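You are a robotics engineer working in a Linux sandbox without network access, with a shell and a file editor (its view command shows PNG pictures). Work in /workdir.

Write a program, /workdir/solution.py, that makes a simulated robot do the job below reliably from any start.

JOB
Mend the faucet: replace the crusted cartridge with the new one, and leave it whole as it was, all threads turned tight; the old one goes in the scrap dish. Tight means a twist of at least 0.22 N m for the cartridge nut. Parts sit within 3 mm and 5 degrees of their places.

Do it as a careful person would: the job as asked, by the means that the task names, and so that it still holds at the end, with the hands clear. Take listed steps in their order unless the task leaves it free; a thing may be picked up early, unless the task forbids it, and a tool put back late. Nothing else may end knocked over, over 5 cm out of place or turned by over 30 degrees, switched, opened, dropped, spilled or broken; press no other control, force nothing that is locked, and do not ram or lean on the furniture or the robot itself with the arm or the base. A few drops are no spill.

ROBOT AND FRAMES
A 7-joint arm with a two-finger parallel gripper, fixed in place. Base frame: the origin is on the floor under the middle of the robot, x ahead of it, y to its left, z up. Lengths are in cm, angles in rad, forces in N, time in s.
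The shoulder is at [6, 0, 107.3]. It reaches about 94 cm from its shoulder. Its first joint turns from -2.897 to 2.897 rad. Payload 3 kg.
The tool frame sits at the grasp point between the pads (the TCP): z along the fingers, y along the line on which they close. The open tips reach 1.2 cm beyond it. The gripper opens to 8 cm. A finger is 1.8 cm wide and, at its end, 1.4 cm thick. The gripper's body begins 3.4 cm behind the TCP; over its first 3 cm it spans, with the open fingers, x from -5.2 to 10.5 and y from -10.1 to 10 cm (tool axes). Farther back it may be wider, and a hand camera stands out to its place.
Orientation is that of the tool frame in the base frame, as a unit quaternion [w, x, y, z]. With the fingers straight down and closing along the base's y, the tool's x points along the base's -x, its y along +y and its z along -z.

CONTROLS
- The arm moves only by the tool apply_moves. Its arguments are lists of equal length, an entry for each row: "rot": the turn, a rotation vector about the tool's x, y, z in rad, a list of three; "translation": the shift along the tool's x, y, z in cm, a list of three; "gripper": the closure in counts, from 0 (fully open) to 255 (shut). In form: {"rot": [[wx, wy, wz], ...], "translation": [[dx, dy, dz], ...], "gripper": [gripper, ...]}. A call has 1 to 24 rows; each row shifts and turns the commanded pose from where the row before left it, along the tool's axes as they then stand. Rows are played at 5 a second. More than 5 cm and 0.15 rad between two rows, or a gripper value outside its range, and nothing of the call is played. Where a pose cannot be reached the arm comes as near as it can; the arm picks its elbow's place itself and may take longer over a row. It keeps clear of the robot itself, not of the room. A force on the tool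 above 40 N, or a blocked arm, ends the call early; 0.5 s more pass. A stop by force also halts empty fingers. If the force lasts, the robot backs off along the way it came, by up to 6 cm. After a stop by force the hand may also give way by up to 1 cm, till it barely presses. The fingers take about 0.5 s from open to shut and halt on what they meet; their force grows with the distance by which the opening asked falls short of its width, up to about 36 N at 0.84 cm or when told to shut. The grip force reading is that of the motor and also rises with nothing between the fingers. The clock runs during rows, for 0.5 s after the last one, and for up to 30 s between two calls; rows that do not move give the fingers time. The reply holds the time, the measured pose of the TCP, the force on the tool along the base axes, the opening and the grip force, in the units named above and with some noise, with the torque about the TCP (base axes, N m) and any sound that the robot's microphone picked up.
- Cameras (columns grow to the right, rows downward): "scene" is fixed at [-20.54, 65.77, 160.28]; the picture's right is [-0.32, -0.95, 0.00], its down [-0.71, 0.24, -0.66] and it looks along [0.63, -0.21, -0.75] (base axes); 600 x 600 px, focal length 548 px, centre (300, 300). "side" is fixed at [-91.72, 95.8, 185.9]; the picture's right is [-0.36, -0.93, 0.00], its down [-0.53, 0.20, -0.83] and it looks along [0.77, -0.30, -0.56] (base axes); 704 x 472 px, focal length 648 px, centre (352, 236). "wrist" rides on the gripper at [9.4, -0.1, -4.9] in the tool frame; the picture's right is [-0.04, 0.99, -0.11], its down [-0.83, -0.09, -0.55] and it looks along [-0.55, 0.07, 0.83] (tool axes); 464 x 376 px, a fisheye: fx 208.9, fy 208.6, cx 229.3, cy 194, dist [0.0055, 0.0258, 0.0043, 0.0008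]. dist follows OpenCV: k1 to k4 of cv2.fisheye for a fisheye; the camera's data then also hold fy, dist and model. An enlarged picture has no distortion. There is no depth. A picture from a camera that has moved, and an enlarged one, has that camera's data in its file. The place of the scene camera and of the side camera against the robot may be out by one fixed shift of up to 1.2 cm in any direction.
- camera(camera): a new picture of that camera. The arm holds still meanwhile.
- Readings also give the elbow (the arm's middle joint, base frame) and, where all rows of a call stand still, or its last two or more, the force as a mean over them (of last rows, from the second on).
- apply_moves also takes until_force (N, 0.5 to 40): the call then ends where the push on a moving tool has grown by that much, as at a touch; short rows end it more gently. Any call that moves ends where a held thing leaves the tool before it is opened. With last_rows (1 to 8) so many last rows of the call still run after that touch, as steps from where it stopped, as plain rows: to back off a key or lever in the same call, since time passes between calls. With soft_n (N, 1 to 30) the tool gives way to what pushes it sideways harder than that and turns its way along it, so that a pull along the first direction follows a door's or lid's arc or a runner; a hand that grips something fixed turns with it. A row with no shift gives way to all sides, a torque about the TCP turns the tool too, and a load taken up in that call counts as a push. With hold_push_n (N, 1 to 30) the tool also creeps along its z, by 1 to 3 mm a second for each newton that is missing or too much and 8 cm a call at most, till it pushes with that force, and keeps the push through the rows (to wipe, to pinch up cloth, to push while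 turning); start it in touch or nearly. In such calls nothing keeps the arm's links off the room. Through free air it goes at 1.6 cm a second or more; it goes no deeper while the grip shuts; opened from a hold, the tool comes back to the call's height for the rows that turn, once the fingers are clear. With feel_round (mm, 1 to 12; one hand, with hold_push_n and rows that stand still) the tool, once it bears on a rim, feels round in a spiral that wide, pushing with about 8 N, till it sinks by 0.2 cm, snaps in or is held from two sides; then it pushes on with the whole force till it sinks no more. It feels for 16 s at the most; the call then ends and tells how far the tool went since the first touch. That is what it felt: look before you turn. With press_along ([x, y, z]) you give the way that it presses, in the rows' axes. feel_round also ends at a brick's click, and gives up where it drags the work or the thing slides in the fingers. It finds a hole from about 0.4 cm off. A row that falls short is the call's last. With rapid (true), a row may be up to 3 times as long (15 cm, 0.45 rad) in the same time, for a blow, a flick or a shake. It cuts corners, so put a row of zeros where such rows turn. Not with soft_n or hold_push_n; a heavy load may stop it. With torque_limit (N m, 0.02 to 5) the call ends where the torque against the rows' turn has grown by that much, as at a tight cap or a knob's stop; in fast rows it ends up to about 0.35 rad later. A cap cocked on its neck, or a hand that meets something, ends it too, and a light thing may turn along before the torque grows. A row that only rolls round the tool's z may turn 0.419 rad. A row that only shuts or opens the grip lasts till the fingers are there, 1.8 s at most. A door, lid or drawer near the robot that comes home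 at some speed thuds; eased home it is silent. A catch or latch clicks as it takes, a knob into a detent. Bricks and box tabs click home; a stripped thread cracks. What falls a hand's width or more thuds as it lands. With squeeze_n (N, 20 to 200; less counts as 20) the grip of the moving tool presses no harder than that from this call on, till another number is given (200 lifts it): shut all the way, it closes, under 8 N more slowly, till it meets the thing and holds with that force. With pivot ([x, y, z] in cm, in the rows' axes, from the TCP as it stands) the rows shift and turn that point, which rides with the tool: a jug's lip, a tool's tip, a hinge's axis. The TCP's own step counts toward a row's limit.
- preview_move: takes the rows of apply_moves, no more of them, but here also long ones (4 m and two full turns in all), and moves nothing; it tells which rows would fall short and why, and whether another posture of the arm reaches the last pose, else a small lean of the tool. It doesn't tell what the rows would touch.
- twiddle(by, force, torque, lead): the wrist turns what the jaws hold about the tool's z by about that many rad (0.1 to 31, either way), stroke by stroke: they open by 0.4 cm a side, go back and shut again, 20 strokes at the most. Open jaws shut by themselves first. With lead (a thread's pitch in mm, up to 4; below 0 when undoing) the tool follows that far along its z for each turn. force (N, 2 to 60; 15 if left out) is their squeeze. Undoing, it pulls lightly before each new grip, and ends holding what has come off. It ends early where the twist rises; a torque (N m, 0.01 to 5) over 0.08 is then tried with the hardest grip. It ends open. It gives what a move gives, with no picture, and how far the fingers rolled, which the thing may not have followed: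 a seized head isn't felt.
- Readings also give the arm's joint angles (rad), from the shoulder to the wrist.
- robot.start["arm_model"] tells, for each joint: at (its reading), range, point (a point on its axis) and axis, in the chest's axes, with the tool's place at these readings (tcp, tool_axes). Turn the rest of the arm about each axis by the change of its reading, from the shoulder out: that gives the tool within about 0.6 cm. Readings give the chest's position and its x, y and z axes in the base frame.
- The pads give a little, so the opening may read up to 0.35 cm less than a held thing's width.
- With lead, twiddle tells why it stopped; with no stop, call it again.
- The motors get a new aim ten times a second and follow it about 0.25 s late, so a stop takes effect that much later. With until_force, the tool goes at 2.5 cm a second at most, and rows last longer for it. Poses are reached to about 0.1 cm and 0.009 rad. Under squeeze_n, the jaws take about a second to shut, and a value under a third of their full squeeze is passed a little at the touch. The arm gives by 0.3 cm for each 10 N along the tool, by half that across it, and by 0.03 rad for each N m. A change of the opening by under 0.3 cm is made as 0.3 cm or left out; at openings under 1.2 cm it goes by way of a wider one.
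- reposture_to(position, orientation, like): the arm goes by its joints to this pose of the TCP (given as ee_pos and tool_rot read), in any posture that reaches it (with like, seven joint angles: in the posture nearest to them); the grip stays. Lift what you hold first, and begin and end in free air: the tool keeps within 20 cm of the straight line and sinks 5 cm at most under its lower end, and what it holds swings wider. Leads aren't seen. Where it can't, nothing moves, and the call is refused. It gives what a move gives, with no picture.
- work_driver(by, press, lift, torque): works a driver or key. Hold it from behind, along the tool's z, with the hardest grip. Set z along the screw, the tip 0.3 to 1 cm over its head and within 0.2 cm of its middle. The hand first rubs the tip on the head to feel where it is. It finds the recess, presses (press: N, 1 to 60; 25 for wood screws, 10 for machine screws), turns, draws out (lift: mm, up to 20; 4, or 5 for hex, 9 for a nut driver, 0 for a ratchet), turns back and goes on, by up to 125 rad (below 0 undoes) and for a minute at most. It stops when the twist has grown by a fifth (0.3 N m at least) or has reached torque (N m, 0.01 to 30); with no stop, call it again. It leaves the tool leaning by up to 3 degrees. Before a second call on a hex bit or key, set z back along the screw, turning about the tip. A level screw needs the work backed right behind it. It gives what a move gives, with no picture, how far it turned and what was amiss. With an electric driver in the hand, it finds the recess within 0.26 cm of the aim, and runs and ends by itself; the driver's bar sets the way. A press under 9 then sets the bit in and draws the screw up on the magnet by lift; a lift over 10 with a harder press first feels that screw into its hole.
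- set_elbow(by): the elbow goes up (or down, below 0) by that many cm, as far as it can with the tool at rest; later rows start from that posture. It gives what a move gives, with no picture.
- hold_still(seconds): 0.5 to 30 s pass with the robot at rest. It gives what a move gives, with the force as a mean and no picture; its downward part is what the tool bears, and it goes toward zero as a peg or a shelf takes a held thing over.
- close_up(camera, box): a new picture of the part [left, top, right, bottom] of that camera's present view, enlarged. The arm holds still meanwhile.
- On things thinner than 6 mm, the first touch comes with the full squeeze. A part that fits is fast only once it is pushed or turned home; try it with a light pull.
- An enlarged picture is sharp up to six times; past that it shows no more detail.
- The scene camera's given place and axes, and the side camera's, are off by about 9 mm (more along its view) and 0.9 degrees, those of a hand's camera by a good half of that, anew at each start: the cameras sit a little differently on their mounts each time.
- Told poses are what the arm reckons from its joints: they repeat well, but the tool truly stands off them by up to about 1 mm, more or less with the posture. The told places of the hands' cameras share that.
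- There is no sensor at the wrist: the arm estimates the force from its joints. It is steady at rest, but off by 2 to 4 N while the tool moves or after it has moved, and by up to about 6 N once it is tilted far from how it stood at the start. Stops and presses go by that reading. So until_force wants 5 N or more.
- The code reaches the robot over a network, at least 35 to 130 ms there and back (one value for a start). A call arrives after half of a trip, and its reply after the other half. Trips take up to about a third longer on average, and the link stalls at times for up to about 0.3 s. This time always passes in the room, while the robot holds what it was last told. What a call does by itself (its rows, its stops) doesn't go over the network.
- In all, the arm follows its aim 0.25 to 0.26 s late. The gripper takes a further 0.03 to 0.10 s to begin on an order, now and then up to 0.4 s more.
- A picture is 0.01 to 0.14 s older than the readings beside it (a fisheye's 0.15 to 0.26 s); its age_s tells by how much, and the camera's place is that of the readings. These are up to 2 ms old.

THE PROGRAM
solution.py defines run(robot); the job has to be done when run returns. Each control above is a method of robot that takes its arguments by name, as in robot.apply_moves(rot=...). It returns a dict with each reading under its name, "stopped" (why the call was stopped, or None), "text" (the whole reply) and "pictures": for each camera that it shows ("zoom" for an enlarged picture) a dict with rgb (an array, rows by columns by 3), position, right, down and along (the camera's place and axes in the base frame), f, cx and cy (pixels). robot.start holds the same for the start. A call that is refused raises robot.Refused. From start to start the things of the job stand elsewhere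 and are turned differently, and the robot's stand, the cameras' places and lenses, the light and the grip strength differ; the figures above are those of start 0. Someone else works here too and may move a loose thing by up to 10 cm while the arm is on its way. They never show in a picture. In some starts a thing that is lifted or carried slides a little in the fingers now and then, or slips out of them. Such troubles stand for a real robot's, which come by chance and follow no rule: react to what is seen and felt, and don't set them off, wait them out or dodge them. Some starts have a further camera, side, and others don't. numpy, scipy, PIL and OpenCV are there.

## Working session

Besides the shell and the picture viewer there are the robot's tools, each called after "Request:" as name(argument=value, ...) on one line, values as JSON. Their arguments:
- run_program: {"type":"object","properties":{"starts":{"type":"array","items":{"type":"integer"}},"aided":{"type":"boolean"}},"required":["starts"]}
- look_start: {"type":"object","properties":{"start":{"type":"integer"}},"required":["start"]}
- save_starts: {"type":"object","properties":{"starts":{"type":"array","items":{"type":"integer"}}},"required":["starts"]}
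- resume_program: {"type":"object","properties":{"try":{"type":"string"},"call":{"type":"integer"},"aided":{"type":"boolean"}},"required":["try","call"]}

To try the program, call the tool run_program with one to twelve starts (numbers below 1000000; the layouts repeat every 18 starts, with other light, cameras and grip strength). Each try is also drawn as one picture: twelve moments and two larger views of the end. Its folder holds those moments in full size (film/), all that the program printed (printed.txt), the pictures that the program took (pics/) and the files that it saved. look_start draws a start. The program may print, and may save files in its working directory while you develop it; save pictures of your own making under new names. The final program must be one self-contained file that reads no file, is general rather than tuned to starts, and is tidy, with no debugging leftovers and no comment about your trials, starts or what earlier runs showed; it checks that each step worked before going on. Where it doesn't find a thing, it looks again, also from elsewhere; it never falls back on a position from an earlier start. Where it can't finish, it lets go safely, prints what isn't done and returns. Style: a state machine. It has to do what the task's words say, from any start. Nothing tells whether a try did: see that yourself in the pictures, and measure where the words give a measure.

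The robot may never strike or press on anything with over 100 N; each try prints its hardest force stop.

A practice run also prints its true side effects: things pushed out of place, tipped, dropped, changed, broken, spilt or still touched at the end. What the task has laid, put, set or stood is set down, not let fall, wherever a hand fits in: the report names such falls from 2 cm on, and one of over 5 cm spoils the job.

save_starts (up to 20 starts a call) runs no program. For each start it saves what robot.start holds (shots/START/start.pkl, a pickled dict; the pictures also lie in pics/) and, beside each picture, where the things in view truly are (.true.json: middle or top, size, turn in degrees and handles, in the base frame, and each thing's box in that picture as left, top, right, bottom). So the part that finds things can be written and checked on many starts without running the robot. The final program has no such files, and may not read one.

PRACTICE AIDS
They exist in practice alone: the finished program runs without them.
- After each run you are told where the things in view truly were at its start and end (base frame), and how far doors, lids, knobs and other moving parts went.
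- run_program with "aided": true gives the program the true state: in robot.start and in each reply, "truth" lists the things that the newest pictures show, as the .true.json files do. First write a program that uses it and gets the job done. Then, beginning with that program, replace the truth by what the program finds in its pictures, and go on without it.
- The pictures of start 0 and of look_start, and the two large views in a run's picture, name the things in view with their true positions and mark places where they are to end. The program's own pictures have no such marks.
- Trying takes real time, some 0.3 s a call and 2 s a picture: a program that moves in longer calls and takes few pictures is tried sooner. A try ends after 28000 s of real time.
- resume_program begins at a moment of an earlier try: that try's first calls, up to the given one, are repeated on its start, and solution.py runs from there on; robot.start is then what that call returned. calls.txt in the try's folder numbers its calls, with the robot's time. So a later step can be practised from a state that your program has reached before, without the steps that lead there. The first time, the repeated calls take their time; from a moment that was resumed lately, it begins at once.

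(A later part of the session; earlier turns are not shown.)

View /workdir/dev/a.png

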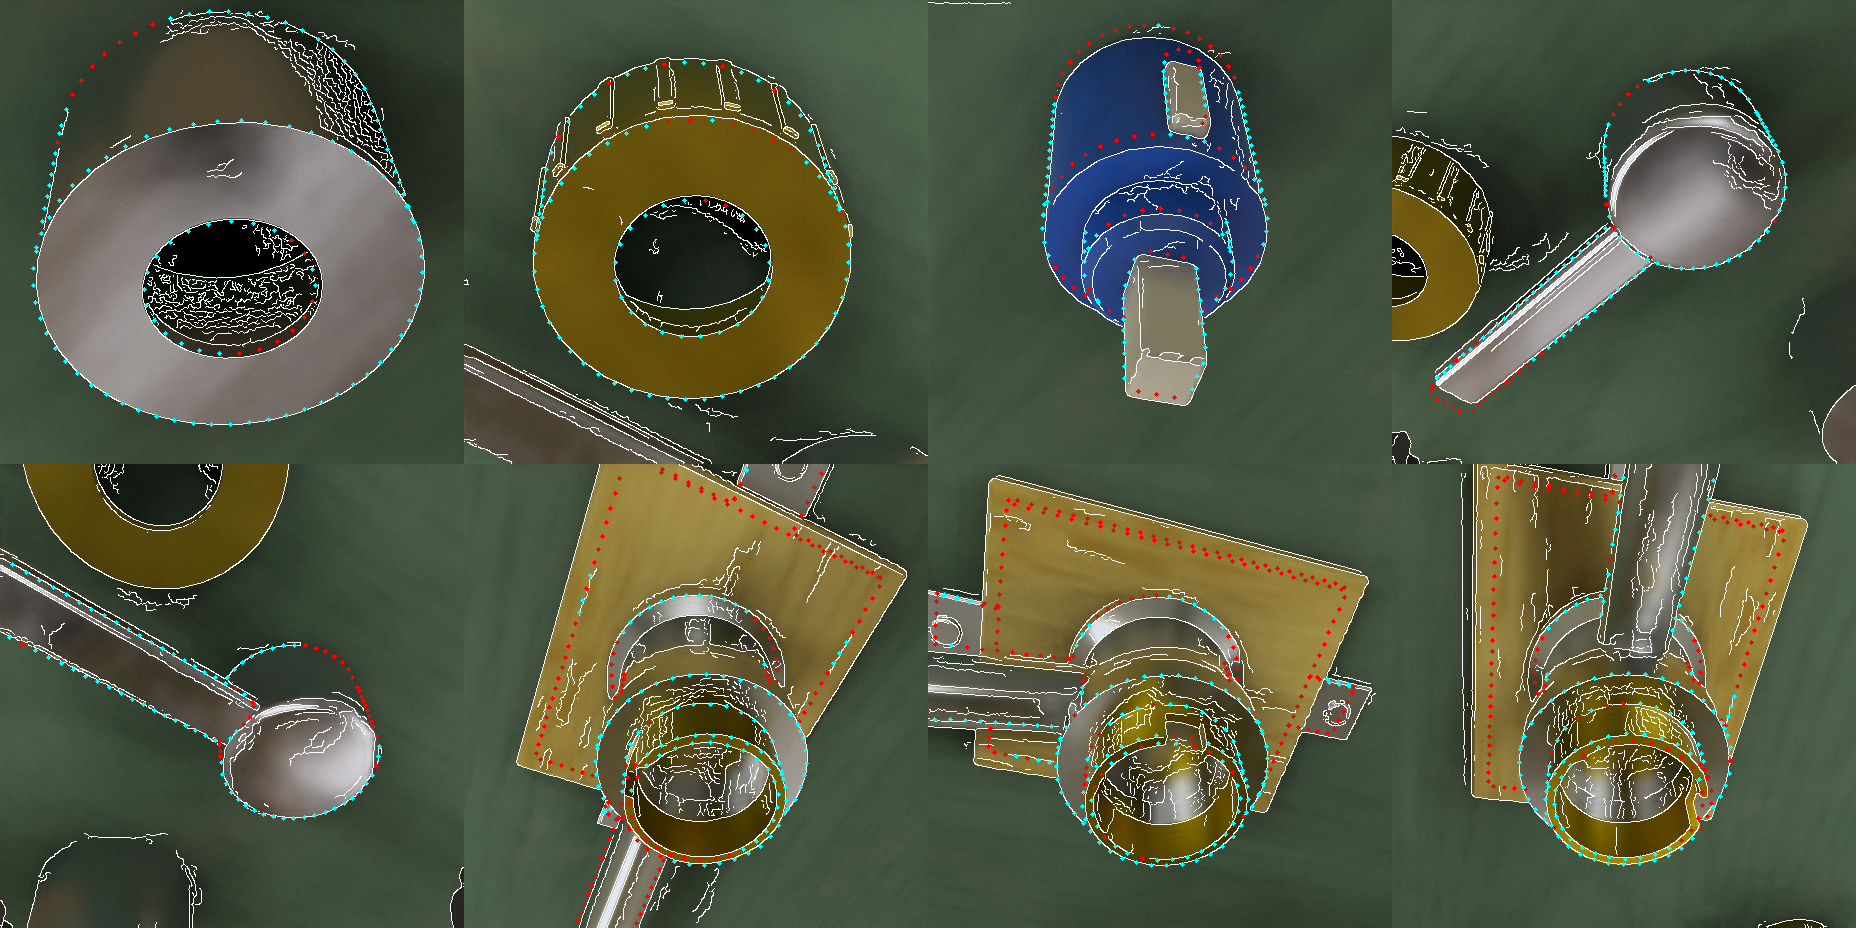

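```bash
cd /workdir && ls -la . dev src runs | head -100 && cat src/a_geometry.py && cat src/c_vision.py
```

```text
.:
total 40
drwxr-xr-x  8 agent agent 4096 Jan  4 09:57 .
drwxr-xr-x 22 root  root  4096 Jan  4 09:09 ..
drwxr-xr-x  2 agent agent 4096 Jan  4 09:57 dev
drwxr-xr-x  2 agent agent 4096 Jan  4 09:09 pics
drwxr-xr-x 27 agent agent 4096 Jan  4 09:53 runs
drwxr-xr-x 28 agent agent 4096 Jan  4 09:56 shots
-rw-r--r--  1 agent agent 5877 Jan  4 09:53 solution.py
drwxr-xr-x  2 agent agent 4096 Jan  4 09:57 src
drwxr-xr-x  3 agent agent 4096 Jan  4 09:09 start0

dev:
total 11088
drwxr-xr-x 2 agent agent    4096 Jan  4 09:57 .
drwxr-xr-x 8 agent agent    4096 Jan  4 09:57 ..
-rw-r--r-- 1 agent agent 2007619 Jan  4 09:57 a.png
-rw-r--r-- 1 agent agent     474 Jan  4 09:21 c16.py
-rw-r--r-- 1 agent agent    1799 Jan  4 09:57 dims.py
-rw-r--r-- 1 agent agent    1016 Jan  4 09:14 e1.py
-rw-r--r-- 1 agent agent    1264 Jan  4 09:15 e2.py
-rw-r--r-- 1 agent agent    1171 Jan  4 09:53 e3.py
-rw-r--r-- 1 agent agent    5551 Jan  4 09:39 e4.py
-rw-r--r-- 1 agent agent    4232 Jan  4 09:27 lib0.py
-rw-r--r-- 1 agent agent     818 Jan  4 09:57 load.py
-rw-r--r-- 1 agent agent 3269057 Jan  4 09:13 m0.png
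-rw-r--r-- 1 agent agent 2980195 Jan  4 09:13 m1.png
-rw-r--r-- 1 agent agent 3033236 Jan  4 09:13 m2.png
-rw-r--r-- 1 agent agent     590 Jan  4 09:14 mont.py

runs:
total 108
drwxr-xr-x 27 agent agent 4096 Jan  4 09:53 .
drwxr-xr-x  8 agent agent 4096 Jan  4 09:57 ..
drwxr-xr-x  4 agent agent 4096 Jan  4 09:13 002_start16
drwxr-xr-x  4 agent agent 4096 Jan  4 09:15 003_start0
drwxr-xr-x  4 agent agent 4096 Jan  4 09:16 004_start16
drwxr-xr-x  4 agent agent 4096 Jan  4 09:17 005_start16
drwxr-xr-x  4 agent agent 4096 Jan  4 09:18 006_start16
drwxr-xr-x  4 agent agent 4096 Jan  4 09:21 007_start16
drwxr-xr-x  4 agent agent 4096 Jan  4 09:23 008_start16
drwxr-xr-x  4 agent agent 4096 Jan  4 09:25 009_start16
drwxr-xr-x  4 agent agent 4096 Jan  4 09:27 010_start16
drwxr-xr-x  4 agent agent 4096 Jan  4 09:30 011_start16
drwxr-xr-x  4 agent agent 4096 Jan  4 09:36 012_start16
drwxr-xr-x  4 agent agent 4096 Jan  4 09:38 013_start16
drwxr-xr-x  4 agent agent 4096 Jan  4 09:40 014_start1
drwxr-xr-x  4 agent agent 4096 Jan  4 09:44 014_start10
drwxr-xr-x  4 agent agent 4096 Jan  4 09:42 014_start2
drwxr-xr-x  4 agent agent 4096 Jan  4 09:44 014_start3
drwxr-xr-x  4 agent agent 4096 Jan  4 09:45 014_start4
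drwxr-xr-x  4 agent agent 4096 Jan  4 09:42 014_start5
drwxr-xr-x  4 agent agent 4096 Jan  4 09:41 014_start6
drwxr-xr-x  4 agent agent 4096 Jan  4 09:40 014_start7
drwxr-xr-x  4 agent agent 4096 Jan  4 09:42 014_start8
drwxr-xr-x  4 agent agent 4096 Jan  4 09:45 014_start9
drwxr-xr-x  4 agent agent 4096 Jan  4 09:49 015_start4
drwxr-xr-x  4 agent agent 4096 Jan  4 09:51 016_start4
drwxr-xr-x  4 agent agent 4096 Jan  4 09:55 017_start16

src:
total 32
drwxr-xr-x 2 agent agent 4096 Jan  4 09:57 .
drwxr-xr-x 8 agent agent 4096 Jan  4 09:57 ..
-rw-r--r-- 1 agent agent 9262 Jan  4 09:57 a_geometry.py
-rw-r--r-- 1 agent agent 9504 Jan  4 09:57 c_vision.py
import math
from dataclasses import dataclass
from enum import Enum, auto
from functools import cached_property

import cv2
import numpy as np
from scipy import ndimage
from scipy.spatial.transform import Rotation

# ---------------------------------------------------------------- geometry
# Lengths are in cm and angles in rad. A pose is a 4 x 4 matrix, or a stack of them.

UP = np.array([0.0, 0.0, 1.0])


def unit(v):
    return v / (np.linalg.norm(v, axis=-1, keepdims=True) + 1e-12)


def wrap(angle):
    return (angle + math.pi) % (2 * math.pi) - math.pi


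def pose(place=(0, 0, 0), turn=(0, 0, 0)):
    """The pose (or poses) with this place and this rotation vector."""
    place, turn = np.broadcast_arrays(np.asarray(place, float), np.asarray(turn, float))
    out = np.zeros(place.shape[:-1] + (4, 4))
    axes = Rotation.from_rotvec(turn.reshape(-1, 3).copy()).as_matrix()
    out[..., :3, :3] = axes.reshape(place.shape[:-1] + (3, 3))
    out[..., :3, 3] = place
    out[..., 3, 3] = 1
    return out


def inverse(frame):
    return np.linalg.inv(frame)


def placed(frame, points):
    """Points given in a frame, as seen from outside that frame."""
    return points @ np.swapaxes(frame[..., :3, :3], -1, -2) + frame[..., None, :3, 3]


def raised(frame, height):
    return pose(height * UP) @ frame


def turn_between(a, b):
    """The shortest rotation vector that takes direction a to direction b."""
    axis = np.cross(a, b)
    return unit(axis) * math.atan2(np.linalg.norm(axis), np.dot(a, b))


def heading(frame):
    return math.atan2(frame[1, 0], frame[0, 0])


def tilt(frame):
    return math.acos(np.clip(frame[2, 2], -1, 1))


def level(angle):
    return np.array([math.cos(angle), math.sin(angle), 0.0])


def flat_distance(a, b):
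    return np.linalg.norm(np.asarray(a)[..., :2] - np.asarray(b)[..., :2], axis=-1)


def disc(middle, radius, step):
    """A level grid of points round a middle."""
    line = np.arange(-round(radius / step), round(radius / step) + 1) * step
    x, y = (v.ravel() for v in np.meshgrid(line, line))
    keep = np.hypot(x, y) <= radius + 1e-6
    return np.c_[x[keep], y[keep], np.zeros(keep.sum())] + middle


class Solid:
    """A box, or a cylinder along its own z, given by its frame and half sizes."""

    def __init__(self, frame, half, is_round, rounding=0.0):
        self.frame, self.half = frame, np.asarray(half, float)
        self.is_round, self.rounding = is_round, rounding
        self.inward = inverse(frame)

    def distance(self, points):
        p = np.abs(placed(self.inward, points))
        if self.is_round:
            over = np.stack([np.hypot(p[..., 0], p[..., 1]), p[..., 2]], -1) - self.half[1:]
        else:
            over = p - self.half
        return np.linalg.norm(np.maximum(over, 0), axis=-1) + np.minimum(over.max(-1), 0)

    def hides(self, points, eye, margin):
        """Which lines from the points to the eye pass through the solid, grown by margin."""
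        half = self.half + margin - 0.35 * self.rounding
        p = placed(self.inward, points)
        d = placed(self.inward, eye[None]) - p + 1e-9
        ends = np.stack([(-half - p) / d, (half - p) / d])
        first, last = ends.min(0), ends.max(0)
        if self.is_round:
            a = (d[:, :2] ** 2).sum(1)
            b = (p[:, :2] * d[:, :2]).sum(1)
            root = np.sqrt(np.maximum(b * b - a * ((p[:, :2] ** 2).sum(1) - half[0] ** 2), 0))
            first[:, :2] = ((-b - root) / a)[:, None]
            last[:, :2] = ((-b + root) / a)[:, None]
        return np.maximum(first.max(1), 0) < np.minimum(last.min(1), 1)


class Shape:
    """A thing as a set of solids, with marks along the edges that a camera may see.

    A mark holds its point, the edge's direction, the normals of the two faces that meet
    there (zero along the flank of a cylinder) and the radius to which the edge is rounded.
    """

    def __init__(self, spacing):
        self.spacing = spacing
        self.solids = []
        self.marks = np.zeros((0, 13))

    def _mark(self, frame, points, along, face_a, face_b, rounding):
        vectors = [np.broadcast_to(v, points.shape) @ frame[:3, :3].T
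                   for v in (along, face_a, face_b)]
        rows = np.hstack([placed(frame, points), *vectors, np.full((len(points), 1), rounding)])
        self.marks = np.vstack([self.marks, rows])

    def _spread(self, length):
        count = max(1, round(length / self.spacing))
        return (np.arange(count) + 0.5) / count - 0.5

    def rim(self, radius, z, facing=1, outward=1, rounding=0.0):
        angles = 2 * math.pi * self._spread(2 * math.pi * radius)
        radial = np.c_[np.cos(angles), np.sin(angles), 0 * angles]
        points = radial * (radius - rounding) + UP * (z - facing * rounding)
        self._mark(pose(), points, np.cross(UP, radial), facing * UP, outward * radial, rounding)
        return self

    def rod(self, radius, start, end, rounding=0.0, marked=True):
        start, end = np.asarray(start, float), np.asarray(end, float)
        length = np.linalg.norm(end - start)
        frame = pose((start + end) / 2, turn_between(UP, end - start))
        self.solids.append(Solid(frame, (radius, radius, length / 2), True, rounding))
        for side in (UP, -UP) if marked else ():
            points = np.outer(self._spread(length) * (length - 2 * rounding), UP)
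            self._mark(frame, points, side, 0.0, 0.0, radius)
        return self

    def drum(self, radius, foot, top, rounding=0.0):
        self.rod(radius, foot * UP, top * UP, rounding)
        return self.rim(radius, top, rounding=rounding).rim(radius, foot, facing=-1)

    def block(self, middle, size, turn=(0, 0, 0), rounding=0.0, marked=True):
        frame, half, axes = pose(middle, turn), np.asarray(size) / 2, np.eye(3)
        self.solids.append(Solid(frame, half, False, rounding))
        core = half - rounding
        for i, j, k in ((0, 1, 2), (1, 2, 0), (2, 0, 1)) if marked else ():
            for a in (axes[j], -axes[j]):
                for b in (axes[k], -axes[k]):
                    points = (np.outer(2 * self._spread(size[i]), axes[i]) + a + b) * core
                    self._mark(frame, points, axes[i], a, b, rounding)
        return self

    def add(self, other, frame=None, scale=1.0):
        """Take in another shape, scaled and then placed."""
        frame = pose() if frame is None else frame
        for s in other.solids:
            own = s.frame.copy()
            own[:3, 3] *= scale
            self.solids.append(Solid(frame @ own, s.half * scale, s.is_round, s.rounding * scale))
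        m = other.marks
        self._mark(frame, m[:, :3] * scale, m[:, 3:6], m[:, 6:9], m[:, 9:12], m[:, 12:] * scale)
        return self

    def scaled(self, scale):
        return Shape(self.spacing).add(self, scale=scale)

    def distance(self, points):
        return np.min([s.distance(points) for s in self.solids], axis=0)

    def hides(self, points, eye, margin=-0.04):
        return np.any([s.hides(points, eye, margin) for s in self.solids], axis=0)

    @cached_property
    def skin(self):
        """Points spread over the solids' surfaces."""
        out = []
        for s in self.solids:
            lines = [np.linspace(-h, h, 2 + int(h)) for h in s.half]
            if s.is_round:
                ring = [s.half[0] * level(a) for a in np.arange(12) * math.pi / 6]
                points = np.array([p + z * UP for p in ring for z in lines[2]])
            else:
                points = np.stack(np.meshgrid(*lines), -1).reshape(-1, 3)
                points = points[(np.abs(points) > s.half - 1e-6).any(1)]
            out.append(placed(s.frame, points))
        return np.vstack(out)

    def outline(self, eyes, every=1):
        """For each eye: the edge points, the edges' directions and weights (0 if unseen)."""
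        marks = self.marks[::every]
        point, along, face_a, face_b = (marks[:, i:i + 3] for i in (0, 3, 6, 9))
        rounding = marks[:, 12]
        sight = eyes[..., None, :] - point
        across = sight - (sight * along).sum(-1, keepdims=True) * along
        reach = np.linalg.norm(across, axis=-1) + 1e-9
        across /= reach[..., None]
        side = np.cross(along, across)
        side *= np.where((side * (face_a + face_b)).sum(-1, keepdims=True) < -1e-9, -1, 1)
        near = np.minimum(rounding / reach, 1)[..., None]
        edge = point + rounding[:, None] * (near * across + np.sqrt(1 - near ** 2) * side)
        a, b = (sight * face_a).sum(-1) > 0, (sight * face_b).sum(-1) > 0
        seen = np.where(face_a.any(1), np.where(rounding > 0, a ^ b, a | b), reach > rounding)
        return edge, along, seen * reach / np.linalg.norm(sight, axis=-1)


@dataclass(eq=False)
class Thing:
    name: str
    shape: Shape
    frame: np.ndarray = None

    @property
    def place(self):
        return self.frame[:3, 3]

    @property
    def skin(self):
        return placed(self.frame, self.shape.skin)

    def distance(self, points):
        return self.shape.distance(placed(inverse(self.frame), points))

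    def hides(self, points, eye, margin):
        inward = inverse(self.frame)
        return self.shape.hides(placed(inward, points), placed(inward, eye[None])[0], margin)


# ------------------------------------------------------------------ vision

EDGE_BINS = 12


class Mount:
    """How a camera truly sits, relative to where its data say it does."""

    def __init__(self):
        self.error = pose()


class View:
    """One picture with its camera, and the things (the hand) that block its sight."""

    def __init__(self, picture, mount=None, blockers=()):
        self.rgb = np.asarray(picture["rgb"])
        self.size = np.array(self.rgb.shape[1::-1])
        self.told = pose(picture["position"])
        self.told[:3, :3] = np.column_stack([picture[k] for k in ("right", "down", "along")])
        self.focal = np.array([picture["f"], picture.get("fy", picture["f"])])
        self.centre = np.array([picture["cx"], picture["cy"]]) - 0.5
        self.fisheye = picture["dist"] if picture.get("model") == "fisheye" else None
        self.mount = mount or Mount()
        self.blockers = list(blockers)

    @property
    def frame(self):
        return self.told @ self.mount.error

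    @property
    def eye(self):
        return self.frame[:3, 3]

    def lens(self, local):
        """Pixels of points given in the camera's own frame."""
        xy, z = local[..., :2], local[..., 2:]
        if self.fisheye is None:
            return self.centre + self.focal * xy / np.maximum(z, 1e-3)
        radius = np.linalg.norm(xy, axis=-1, keepdims=True) + 1e-9
        angle = np.arctan2(radius, z)
        bent = angle * np.polyval([*self.fisheye[::-1], 1], angle ** 2)
        return self.centre + self.focal * xy * bent / radius

    def project(self, points):
        return self.lens(placed(inverse(self.frame), points))

    def index(self, pixels):
        """Rows and columns of these pixels, and which of them lie in the picture."""
        whole = np.rint(np.clip(pixels, 0, self.size - 1)).astype(np.int32)
        inside = ((whole > 1) & (whole < self.size - 2)).all(-1)
        if self.fisheye is not None:
            inside &= np.linalg.norm(pixels - self.centre, axis=-1) < 0.49 * self.size[0]
        return whole[..., 1], whole[..., 0], inside

    def sample(self, image, points):
        """The image's values where these points show, and which of them show at all."""
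        rows, columns, inside = self.index(self.project(points))
        return image[rows, columns], inside

    def open_to(self, points, others=(), margin=0.15):
        """Which points are hidden neither by the hand nor by these other things."""
        free = np.ones(len(points), bool)
        for thing in (*self.blockers, *others):
            free &= ~thing.hides(points, self.eye, margin)
        return free

    @cached_property
    def edges(self):
        """Edge points, and for each direction and pixel the nearest one that runs that way."""
        tone = np.log(cv2.GaussianBlur(self.rgb.astype(np.float32), (0, 0), 1.0) + 25)
        grey = tone.mean(2, keepdims=True)
        hue = cv2.GaussianBlur(tone - grey, (0, 0), 0.7)
        tone = np.dstack([grey, hue])
        gx, gy = (cv2.Sobel(tone, cv2.CV_32F, *d, scale=1 / 8) for d in ((1, 0), (0, 1)))
        xx, yy, xy = (gx * gx).sum(2), (gy * gy).sum(2), (gx * gy).sum(2)
        angle = 0.5 * np.arctan2(2 * xy, xx - yy)
        strength = np.sqrt((xx + yy + np.hypot(xx - yy, 2 * xy)) / 2)
        floor = max(2.6 * np.percentile(strength[strength > 0], 35), 0.007)
        normal = np.dstack([np.cos(angle), np.sin(angle)])
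        slope = (normal * np.minimum(strength / floor * 100, 30000)[..., None]).astype(np.int16)
        thin = cv2.Canny(slope[..., 0].copy(), slope[..., 1].copy(), 100, 200, L2gradient=True)
        rows, columns = np.nonzero(thin)
        n = normal[rows, columns]
        before, on, after = (
            ndimage.map_coordinates(strength, [rows + k * n[:, 1], columns + k * n[:, 0]],
                                    order=1, mode="nearest") for k in (-1, 0, 1))
        offset = (after - before) / np.maximum(2 * (2 * on - before - after), 1e-6)
        points = np.c_[columns, rows] + np.clip(offset, -0.7, 0.7)[:, None] * n
        points = np.vstack([points, [-1e4, -1e4]])
        nearest = np.full((EDGE_BINS, *thin.shape), len(points) - 1, np.int32)
        for k in range(EDGE_BINS):
            off_course = np.abs(wrap(2 * (angle[rows, columns] - k * math.pi / EDGE_BINS))) / 2
            chosen = np.flatnonzero(off_course < 0.3)
            if len(chosen):
                blank = np.ones(thin.shape, np.uint8)
                blank[rows[chosen], columns[chosen]] = 0
                labels = cv2.distanceTransformWithLabels(blank, cv2.DIST_L2, 5,
                                                         labelType=cv2.DIST_LABEL_PIXEL)[1]
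                nearest[k] = chosen[labels - 1]
        return points, nearest

    def match(self, shape, frames, every=1):
        """Pair the shape's outline, in each of these frames, with the picture's edges."""
        relative = inverse(self.frame) @ frames
        edge, along, weight = shape.outline(inverse(relative)[..., :3, 3], every)
        local = placed(relative, edge)
        pixels = self.lens(local)
        run = self.lens(placed(relative, edge + 0.02 * along)) - pixels
        normal = unit(run[..., ::-1] * [-1, 1])
        angle = np.arctan2(normal[..., 1], normal[..., 0])
        bins = np.rint(angle * EDGE_BINS / math.pi).astype(np.int32) % EDGE_BINS
        rows, columns, inside = self.index(pixels)
        points, nearest = self.edges
        depth = local[..., 2] if self.fisheye is None else np.linalg.norm(local, axis=-1)
        return Match(edge, pixels, normal, points[nearest[bins, rows, columns]],
                     np.abs(depth) / self.focal[0], weight, inside)


@dataclass
class Match:
    edge: np.ndarray        # outline points in the shape's frame
    pixels: np.ndarray      # where they would show
    normal: np.ndarray
    found: np.ndarray       # the nearest edge point that runs the same way
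    pixel_size: np.ndarray
    weight: np.ndarray
    inside: np.ndarray

    def closeness(self, tolerance):
        miss = np.linalg.norm(self.found - self.pixels, axis=-1)
        return np.exp(-0.5 * miss ** 2 / ((tolerance / self.pixel_size) ** 2 + 1))


def rough_scores(shape, frames, views, tolerance, marks=130):
    """For many frames at once, the share of the outline that the pictures bear out."""
    every = max(1, round(len(shape.marks) / marks))
    scores = np.zeros(len(frames))
    for start in range(0, len(frames), 1000):
        for view in views:
            m = view.match(shape, frames[start:start + 1000], every)
            hits = (m.weight * m.inside * m.closeness(tolerance)).sum(-1)
            scores[start:start + 1000] += hits / (m.weight.sum(-1) + 1e-6)
    return scores / len(views)


def visible_match(shape, frame, view, others):
    """A match in which hidden parts of the outline carry no weight."""
    m = view.match(shape, frame)
    eye = placed(inverse(frame), view.eye[None])[0]
    m.weight = (m.weight * m.inside * ~shape.hides(m.edge, eye)
                * view.open_to(placed(frame, m.edge), others, margin=-0.04))
    return m


def score(shape, frame, views, others=(), tolerance=0.05):
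    """The share of the visible outline that lies on edges in the pictures."""
    matches = [visible_match(shape, frame, view, others) for view in views]
    hits = sum((m.weight * m.closeness(tolerance)).sum() for m in matches)
    return hits / max(sum(m.weight.sum() for m in matches), 10)


def nudged(frame, step):
    """The frame shifted and turned about its own origin, along the outer axes."""
    origin = pose(frame[..., :3, 3])
    return origin @ pose(step[..., :3], step[..., 3:6]) @ inverse(origin) @ frame


def refine(shape, frame, views, freedom, others=(), size_freedom=0.0, mount=None,
           tolerances=(0.25, 0.18, 0.12, 0.09, 0.06, 0.04, 0.04)):
    """Least-squares fit of the outline to the edges; returns the frame and the size factor.

    freedom is how far each of the frame's six coordinates may be off. With a mount, the
    camera's seat is fitted along with them.
    """
    seat = (0.4,) * 3 + (0.008,) * 3 if mount else (0.0,) * 6
    spread = np.array([*freedom, size_freedom, *seat])
    free = np.flatnonzero(spread)
    total, size = np.zeros(13), 1.0
    for tolerance in tolerances:
        sized = shape.scaled(size) if size_freedom else shape
        matches = [visible_match(sized, frame, view, others) for view in views]

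        def misses(step):
            out = []
            for view, m in zip(views, matches):
                relative = inverse(view.frame @ pose(step[7:10], step[10:])) @ nudged(frame, step)
                pixels = view.lens(placed(relative, m.edge * (1 + step[6])))
                out.append(((pixels - m.found) * m.normal).sum(1) * m.pixel_size)
            return np.concatenate(out)

        weight = np.concatenate([m.weight * m.closeness(tolerance) for m in matches]) / 0.1 ** 2
        miss = misses(np.zeros(13))
        slope = np.column_stack([(misses(1e-4 * np.eye(13)[i]) - miss) / 1e-4 for i in free])
        prior = spread[free] ** -2.0
        step = np.zeros(13)
        step[free] = -np.linalg.solve(slope.T * weight @ slope + np.diag(prior),
                                      slope.T @ (weight * miss) + prior * total[free])
        total += step
        frame, size = nudged(frame, step), size * (1 + step[6])
        if mount:
            mount.error = mount.error @ pose(step[7:10], step[10:])
    return frame, size
```

```bash
cd /workdir && cat dev/lib0.py && cat dev/load.py && cat dev/dims.py && cat dev/e4.py && cat dev/mont.py
```

```text
import numpy as np, math, pickle
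from scipy.spatial.transform import Rotation as Rot
def q2R(q): return Rot.from_quat([q[1],q[2],q[3],q[0]]).as_matrix()
def down(yaw):
    c,s=math.cos(yaw),math.sin(yaw)
    return np.array([[-c,-s,0],[-s,c,0],[0,0,-1.]])
def project(pic,P):
    P=np.atleast_2d(P)-pic['position']
    x,y,z=P@pic['right'],P@pic['down'],P@pic['along']
    fy=pic.get('fy',pic['f'])
    if pic.get('model')=='fisheye':
        r=np.hypot(x,y)+1e-12; t=np.arctan2(r,z); k=pic['dist']
        d=t*(1+k[0]*t**2+k[1]*t**4+k[2]*t**6+k[3]*t**8)
        return np.c_[pic['cx']+pic['f']*d*x/r,pic['cy']+fy*d*y/r]
    return np.c_[pic['cx']+pic['f']*x/z,pic['cy']+fy*y/z]
class Arm:
    watch=(); quiet=False
    def __init__(s,robot,grip=0):
        s.r=robot; s.last=robot.start; s.grip=grip; s.sync()
    def sync(s):
        s.p=np.array(s.last['ee_pos'],float); s.R=q2R(s.last['tool_rot'])
    def show(s,tag,r=None):
        r=r or s.last
        if s.quiet and not r['stopped']: return
        R=q2R(r['tool_rot'])
        extra=[l for l in r['text'].split('\n') if l.split(':')[0] not in ('time_s','ee_pos','tool_rot','force','moment','finger_gap','grasp_force','joint angles','elbow','chest position','chest axes',"joints allow a turn about the tool's z of",'stops so far') and not l.startswith('stopped in')]
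        print(f"[{tag}] n={s.r._n} t={r['time_s']} p={r['ee_pos']} yaw={math.degrees(math.atan2(-R[1,0],-R[0,0])):.1f} z={np.round(R[:2,2],3)} F={r['force']} Mz={r['moment'][2]} gap={r['finger_gap']} gf={r['grasp_force']} stop={(r['stopped'] or '')[:60]}",extra or '',*[(t['name'][-9:],t['centre'],t['yaw'],t['tilt']) for t in r.get('truth',[]) if any(k in t['name'] for k in s.watch)])
    def call(s,name,**k):
        s.last=getattr(s.r,name)(**k); s.sync(); s.show(name); return s.last
    def rows(s,poses,grip=None,tag='mv',**k):
        if grip is not None: s.grip=grip
        for i in range(0,len(poses),24):
            rot=[];tr=[]
            for p,R in poses[i:i+24]:
                tr.append((s.R.T@(p-s.p)).tolist()); rot.append(Rot.from_matrix(s.R.T@R).as_rotvec().tolist()); s.p,s.R=np.array(p,float),R
            s.last=s.r.apply_moves(rot=rot,translation=tr,gripper=[s.grip]*len(tr),**k)
            s.show(tag)
            if s.last['stopped'] or 'hold_push_n' in k or 'soft_n' in k: 
                s.sync(); break
        return s.last
    def go(s,p=None,yaw=None,R=None,step=4.5,rstep=.14,still=0,**k):
        p=s.p if p is None else np.array(p,float)
        if R is None: R=s.R if yaw is None else down(yaw)
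        v=Rot.from_matrix(s.R.T@R).as_rotvec()
        az=lambda q: math.atan2(q[1],q[0]-6)
        j=s.last['joint angles'][6]+az(p)-az(s.p)+v[2]
        if abs(j+.785)>math.pi:
            dz=v[2]-2*math.pi*np.sign(j+.785)
            s.go(R=s.R@Rot.from_rotvec([0,0,dz/2]).as_matrix())
            v=Rot.from_matrix(s.R.T@R).as_rotvec()
        n=max(1,math.ceil(np.linalg.norm(p-s.p)/step),math.ceil(np.linalg.norm(v)/rstep))
        return s.rows([(s.p+(p-s.p)*i/n,s.R@Rot.from_rotvec(v*i/n).as_matrix()) for i in range(1,n+1)]+[(p,R)]*still,**k)
    def by(s,d,**k): return s.go(s.p+np.array(d,float),**k)
    def zoom(s,cam,P,half):
        pic=s.r.camera(camera=cam)['pictures'][cam] if cam=='wrist' or cam not in s.r.start['pictures'] else s.r.start['pictures'][cam]
        u,v=project(pic,np.array(P,float))[0]
        r=s.r.close_up(camera=cam,box=[max(0,int(u-half)),max(0,int(v-half)),min(pic['rgb'].shape[1],int(u+half)),min(pic['rgb'].shape[0],int(v+half))])
        s.truth_r=r
        return r
    def truth(s,*names):
        r=s.r.camera(camera='wrist'); T={t['name']:t for t in r['truth']}
        for n in T:
            if any(k in n for k in names): print('    ',n,[T[n].get(k) for k in ('centre','size','yaw','tilt','foot_top_z')])
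        return T
    def T(s,k):
        for t in s.last['truth']:
            if k in t['name']: return t
    def hub(s):
        t=s.T('lever'); y=math.radians(t['yaw']); d=(t['size'][0]-t['size'][1])/2
        return np.array(t['centre'])-d*np.array([math.cos(y),math.sin(y),0]),y
    def exact(s,p,yaw,n=2,**k):
        s.go(p,yaw,**k)
        for i in range(n):
            s.sync(); s.go(p,yaw,tag='fix')
import glob,pickle,json,sys,time
from PIL import Image
sys.path.insert(0,'/workdir/dev')
from mont import mont
for f in sorted(glob.glob('/workdir/src/[a-z]_*.py')): exec(compile(open(f).read(),f,'exec'))
np.set_printoptions(precision=3,suppress=True,linewidth=170)
def overlay(view,items,k=1,edges=True,others=()):
    im=cv2.resize(view.rgb,None,fx=k,fy=k,interpolation=cv2.INTER_CUBIC).copy()
    if edges:
        p=np.rint((view.edges[0][:-1]+.5)*k-.5).astype(int).clip(0,np.array(im.shape[1::-1])-1); im[p[:,1],p[:,0]]=(255,255,255)
    for shape,frame in items:
        m=visible_match(shape,frame,view,others); c=m.closeness(.05)
        for p,w,cc in zip(m.pixels,m.weight,c):
            if w>0: cv2.circle(im,tuple(int(round((v+.5)*k-.5)) for v in p),2,(0,255,255) if cc>.5 else (255,0,0),-1)
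    return im
exec(open('/workdir/dev/load.py').read())
D=pickle.load(open('/workdir/runs/017_start16/dims.pkl','rb'))
mount=Mount(); V={}
for tag,pic,t in D: V.setdefault(tag,[]).append(View(pic,mount))
S=1.045
def shroud(d): return Shape(.3).drum(d[0],0,d[1]).rim(d[2],d[1],outward=-1)
def cart(d): return Shape(.25).drum(d[0],0,d[1]).rod(d[2],d[1]*UP,d[3]*UP).rim(d[2],d[3]).block((0,0,(d[4]+d[5])/2),(d[6],d[6],d[5]-d[4]),rounding=.07).block((0,-d[7]+.2,d[8]),(d[9],.4,d[10]),rounding=.07)
def lever(d): return Shape(.3).drum(d[0],0,d[1],d[2]).block((d[3],0,d[4]),(d[5],d[6],d[7]),(0,-d[8]/5,0),rounding=d[9])
def body(d): return (Shape(.4).block((d[0],0,d[3]/2),(d[1],d[2],d[3])).rim(d[4],d[5]).rod(d[6],(0,0,1.3),(0,0,5)).rod(d[7],(0,0,5.5),(0,0,d[8])).rim(d[7],d[8])
    .drum(d[9],d[8],d[10]).rim(d[11],d[10],outward=-1).rod(d[12],(2.6,0,d[13]),(13,0,d[14])).block((d[0]+d[15],0,.1),(d[16],d[17],.2)).block((d[0]-d[15],0,.1),(d[16],d[17],.2)))
R=math.radians
M={'shroud':[shroud,[2.72,3.43,1.2],pose((21.4,63.9,73.5))],'nut':[shroud,[2.33,2.3,1.15],pose((15.6,49.3,73.5))],
 'new':[cart,[1.67,3.55,1.05,4.45,4.6,6.5,.85,1.97,2.3,.48,1.8],pose((31.4,75.4,73.5),(0,0,R(-117)))],
 'lever':[lever,[2,2.6,.3,5.5,2.3,7.2,1.3,.6,.2,.15],pose((13.92,57.15,73.5),(0,0,R(-48)))],
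 'body':[body,[0,10.5,8.4,.6,2.8,.8,2.35,2.72,6.33,1.97,7.75,1.77,1,3,5.5,6.2,2,2],pose((34.6,46.2,73.5),(0,0,R(-48)))]}
if __name__=='__main__':
    f,d,F=M['shroud']
    F,_=refine(f(d).scaled(S),F,V['shroud'],(.05,.05,0,0,0,0),mount=mount,tolerances=(.6,.5,.4,.3,.2,.15,.1,.06,.04)); print(F[:3,3],mount.error,score(f(d).scaled(S),F,V['shroud']))
    mont([overlay(V[k][i],[(M[k][0](M[k][1]).scaled(S),M[k][2])]) for k,i in (('shroud',0),('nut',1),('new',0),('lever',0),('lever',1),('body',0),('body',1),('body',2))],'dev/a.png',4)
import cv2
from scipy import ndimage as ndi
class Lost(Exception): pass
def run(robot):
    a=Arm(robot); a.quiet=True
    seen={}; held=[None,None]
    def show(tag,r=None):
        r=a.last
        if r['stopped'] and 'as much as was asked' not in r['stopped'] and 'sank' not in r['stopped']: print(robot._n-1,r['time_s'],r['ee_pos'],r['stopped'][:70],r.get('fingers rolled',''))
        if r.get('heard'): print(' heard',r['heard'],r['force'][2],end=';')
        for t in r['truth']:
            if 'centre' not in t: continue
            n=t['name']; p=np.array(t['centre'])
            if n==held[0]:
                rel=q2R(r['tool_rot']).T@(p-r['ee_pos'])
                if held[1] is not None and (np.linalg.norm(rel-held[1])>.2 or abs(t['tilt']-seen[n]['tilt'])>2): print('SLIDE',robot._n-1,n,np.round(rel-held[1],1),t['tilt'])
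                held[1]=rel
            elif n in seen and np.linalg.norm(p-seen[n]['centre'])>1.1: print('MOVED',robot._n-1,n,seen[n]['centre'],seen[n]['yaw'],t['centre'],t['yaw'],t['tilt'],'tool',r['ee_pos'])
            seen[n]=t
    a.show=show; show('')
    try: job(a,robot,seen,held)
    except Lost:
        a.call('hold_still',seconds=2); a.by([0,0,8]); a.truth(held[0]); print('LOST',held[0])
        a.zoom('scene',seen[held[0]]['centre'],50)
def job(a,robot,T,held):
    c=np.array(T['faucet shroud']['centre']); yaw=math.radians(T['faucet lever']['yaw'])
    ex=np.array([math.cos(yaw),math.sin(yaw),0]); top=T['faucet lever']['foot_top_z'][1]; s=T['faucet lever']['size'][0]/11.1; z0=top-12.7*s
    Y=yaw+math.pi/2; at=lambda p,z:[p[0],p[1],z]
    def look(): a.last=dict(a.last,truth=robot.camera(camera='wrist')['truth']); a.show('')
    def chk():
        if a.last['finger_gap']<.3 or 'left the tool' in (a.last['stopped'] or ''): raise Lost
    a.go(at(a.p,max(a.p[2],106))); a.go(at(c,106),Y); look()
    L=T['leaflet']; ly=math.radians(L['yaw']); ln=np.array([-math.sin(ly),math.cos(ly),0]); print('leaflet gap',round((L['centre']-c)@ln-L['size'][1]/2,1),'s',round(s,3),end=' ')
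    G=np.stack(np.meshgrid(np.arange(-20,90.),np.arange(-40,100.),[z0],indexing='ij'),-1)[:,:,0]; pic=robot.start['pictures']['scene']
    uv=project(pic,G.reshape(-1,3)).reshape(*G.shape[:2],2).astype('f4'); im=cv2.remap(pic['rgb'],uv[...,0],uv[...,1],1).astype(float)
    free=ndi.distance_transform_edt(im[...,1]>im[...,0]*1.03)>7
    def spot(y):
        ok=free.copy(); R=down(y)
        for o in ((0,8),(0,-8),(0,0),(9,0),(4,0),(0,4),(0,-4)):
            q=G+R[:,0]*o[0]+R[:,1]*o[1]; d=(q-c)*[1,1,0]
            ok&=np.linalg.norm(d-np.clip(d@ex,0,17)[...,None]*ex,axis=-1)>8.5
            ok&=np.linalg.norm((q-T['new cartridge']['centre'])[...,:2],axis=-1)>8
            ok&=(L['centre']-q)@ln>12
        for n in ('faucet lever','faucet shroud'):
            ok&=np.linalg.norm((G-T[n]['centre'])[...,:2],axis=-1)>12
        return G.reshape(-1,3)[np.argmin(np.linalg.norm(G-c,axis=-1)+1e3*~ok)]
    def setdown(p,y,h):
        a.go(at(p,a.p[2]),y,step=2); chk()
        a.go(at(a.p,z0+h+2),step=1,until_force=10); chk()
        a.by([0,0,-3],step=.15,until_force=6); chk(); release()
    def release():
        a.go(grip=255); held[:]=None,None
        a.go(grip=0,still=1); a.go(at(a.p,top+6))
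    def take(n,p,y,f=30):
        a.go(at(p,top+6),y); 
        if callable(f): pass
        a.exact(at(p,p[2]+4),y,n=1); a.go(p,step=1,until_force=10); a.go(grip=255,still=2,squeeze_n=f); held[:]=n,None; chk()
    def pull(h): a.by([0,0,1.6],step=.15); chk(); a.by([0,0,h-1.6],step=.7); chk()
    def put(z,y,hi,snap):
        a.go(at(a.p,hi),step=1.5); chk(); a.go(at(c,hi),y,step=2); chk(); look()
        p=a.hub()[0] if 'lever' in held[0] else np.array(T[held[0]]['centre'])
        a.sync(); a.exact(at(a.p+c-p,hi),y)
        a.go(at(a.p,z-.5),step=.4,until_force=6); chk(); print(' rest',round(T[held[0]]['centre'][2]-z0,1),end=' ')
        if snap:
            for i in range(9):
                a.by([0,0,-.15])
                if a.last.get('heard'): break
    take('faucet lever',at(c,top-1.1),Y+1.57); print('grip',a.last['grasp_force']); pull(5); setdown(spot(Y+1.57),Y+1.57,1.6)
    take('faucet shroud',at(c,c[2]+.6),Y); pull(7); setdown(spot(Y),Y,2.3)
    a.go(at(c,top+6),Y); look()
    a.exact(at(c,z0+8.75*s),Y,step=1); held[:]='cartridge nut',None
    a.call('twiddle',by=-28,force=30,lead=-1.5); a.grip=255; chk(); pull(6); a.go(yaw=Y); chk(); setdown(spot(Y),Y,1.6)
    take('crusted cartridge',at(c,z0+11.35*s),Y); pull(6); a.go(at(T['scrap dish']['centre'],top+5),step=2); chk(); look(); setdown(T['scrap dish']['centre'],Y,6.2)
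    a.go(at(a.p,top+8)); a.go(at(T['new cartridge']['centre'],top+8)); look(); t=T['new cartridge']
    d=(math.radians(t['yaw'])-yaw+math.pi/2)%math.pi-math.pi/2; k=math.radians(t['yaw'])-yaw-d
    take('new cartridge',at(t['centre'],z0+5.9*s),Y+d); put(z0+11.3*s,Y-k,top+4,0); a.go(still=3,hold_push_n=15,feel_round=5); release()
    a.go(at(T['cartridge nut']['centre'],top+6),Y); look(); t=T['cartridge nut']
    take('cartridge nut',at(t['centre'],z0+1.7),Y); put(z0+8.7*s,Y,top+3,0); held[:]=None,None
    a.call('twiddle',by=28,force=30,lead=1.5,torque=.35); a.go(grip=0); a.go(at(a.p,top+6)); a.go(yaw=Y)
    a.go(at(T['faucet shroud']['centre'],top+6),Y); look(); t=T['faucet shroud']
    take('faucet shroud',at(t['centre'],z0+2.4),Y); put(z0+8.7*s,Y,top+4,1); release()
    a.go(at(T['faucet lever']['centre'],top+6),Y); look(); h,y=a.hub()
    take('faucet lever',at(h,z0+1.7),y+math.pi); put(top-1,Y+1.57,top+3,1); release()
    print('END')
import sys,numpy as np
from PIL import Image
def mont(files,out,cols=3,size=None):
    ims=[Image.open(f).convert('RGB') if isinstance(f,str) else Image.fromarray(f) for f in files]
    if size: ims=[i.resize((size,int(size*i.height/i.width)),Image.LANCZOS) for i in ims]
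    w=max(i.width for i in ims);h=max(i.height for i in ims)
    rows=(len(ims)+cols-1)//cols
    M=Image.new('RGB',(w*cols,h*rows))
    for k,i in enumerate(ims): M.paste(i,((k%cols)*w,(k//cols)*h))
    M.save(out)
if __name__=='__main__':
    mont(sys.argv[4:],sys.argv[1],int(sys.argv[2]),int(sys.argv[3]) or None)
```

```bash
cd /workdir && python3 dev/mont.py dev/m0.png 3 600 shots/{0,4,10,11,14,16}/pics/000_scene.png; ls shots/0/pics; cat shots/0/pics/000_scene.true.json | head -c 3000; python3 dev/dims.py
```

```text
000_scene.json
000_scene.png
000_scene.true.json
000_side.json
000_side.png
000_side.true.json
000_wrist.json
000_wrist.png
000_wrist.true.json
{"time_s": 0.0, "things": [{"name": "new cartridge", "centre": [33.5, 69.1, 77.1], "size": [3.3, 3.6, 6.5], "yaw": -175.0, "tilt": 0, "foot_top_z": [73.8, 80.3], "box": [166, 370, 189, 399]}, {"name": "faucet shroud", "centre": [36.0, 55.1, 81.9], "size": [5.5, 5.5, 3.4], "yaw": -43.0, "tilt": 0, "foot_top_z": [80.2, 83.6], "box": [232, 322, 264, 354]}, {"name": "faucet lever", "centre": [38.6, 52.7, 85.2], "size": [11.1, 4.0, 2.7], "yaw": -43.0, "tilt": 0, "foot_top_z": [83.8, 86.5], "box": [235, 284, 274, 338]}, {"name": "faucet scrap", "top": [41.8, 30.5, 74.2], "size": [11.2, 8.3], "yaw": -30.0}]}[21.431 63.934 73.5  ] [[ 1.    -0.001  0.002  0.134]
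 [ 0.001  1.     0.003  0.159]
 [-0.002 -0.003  1.    -0.342]
 [ 0.     0.     0.     1.   ]] 0.8407466051258864
```

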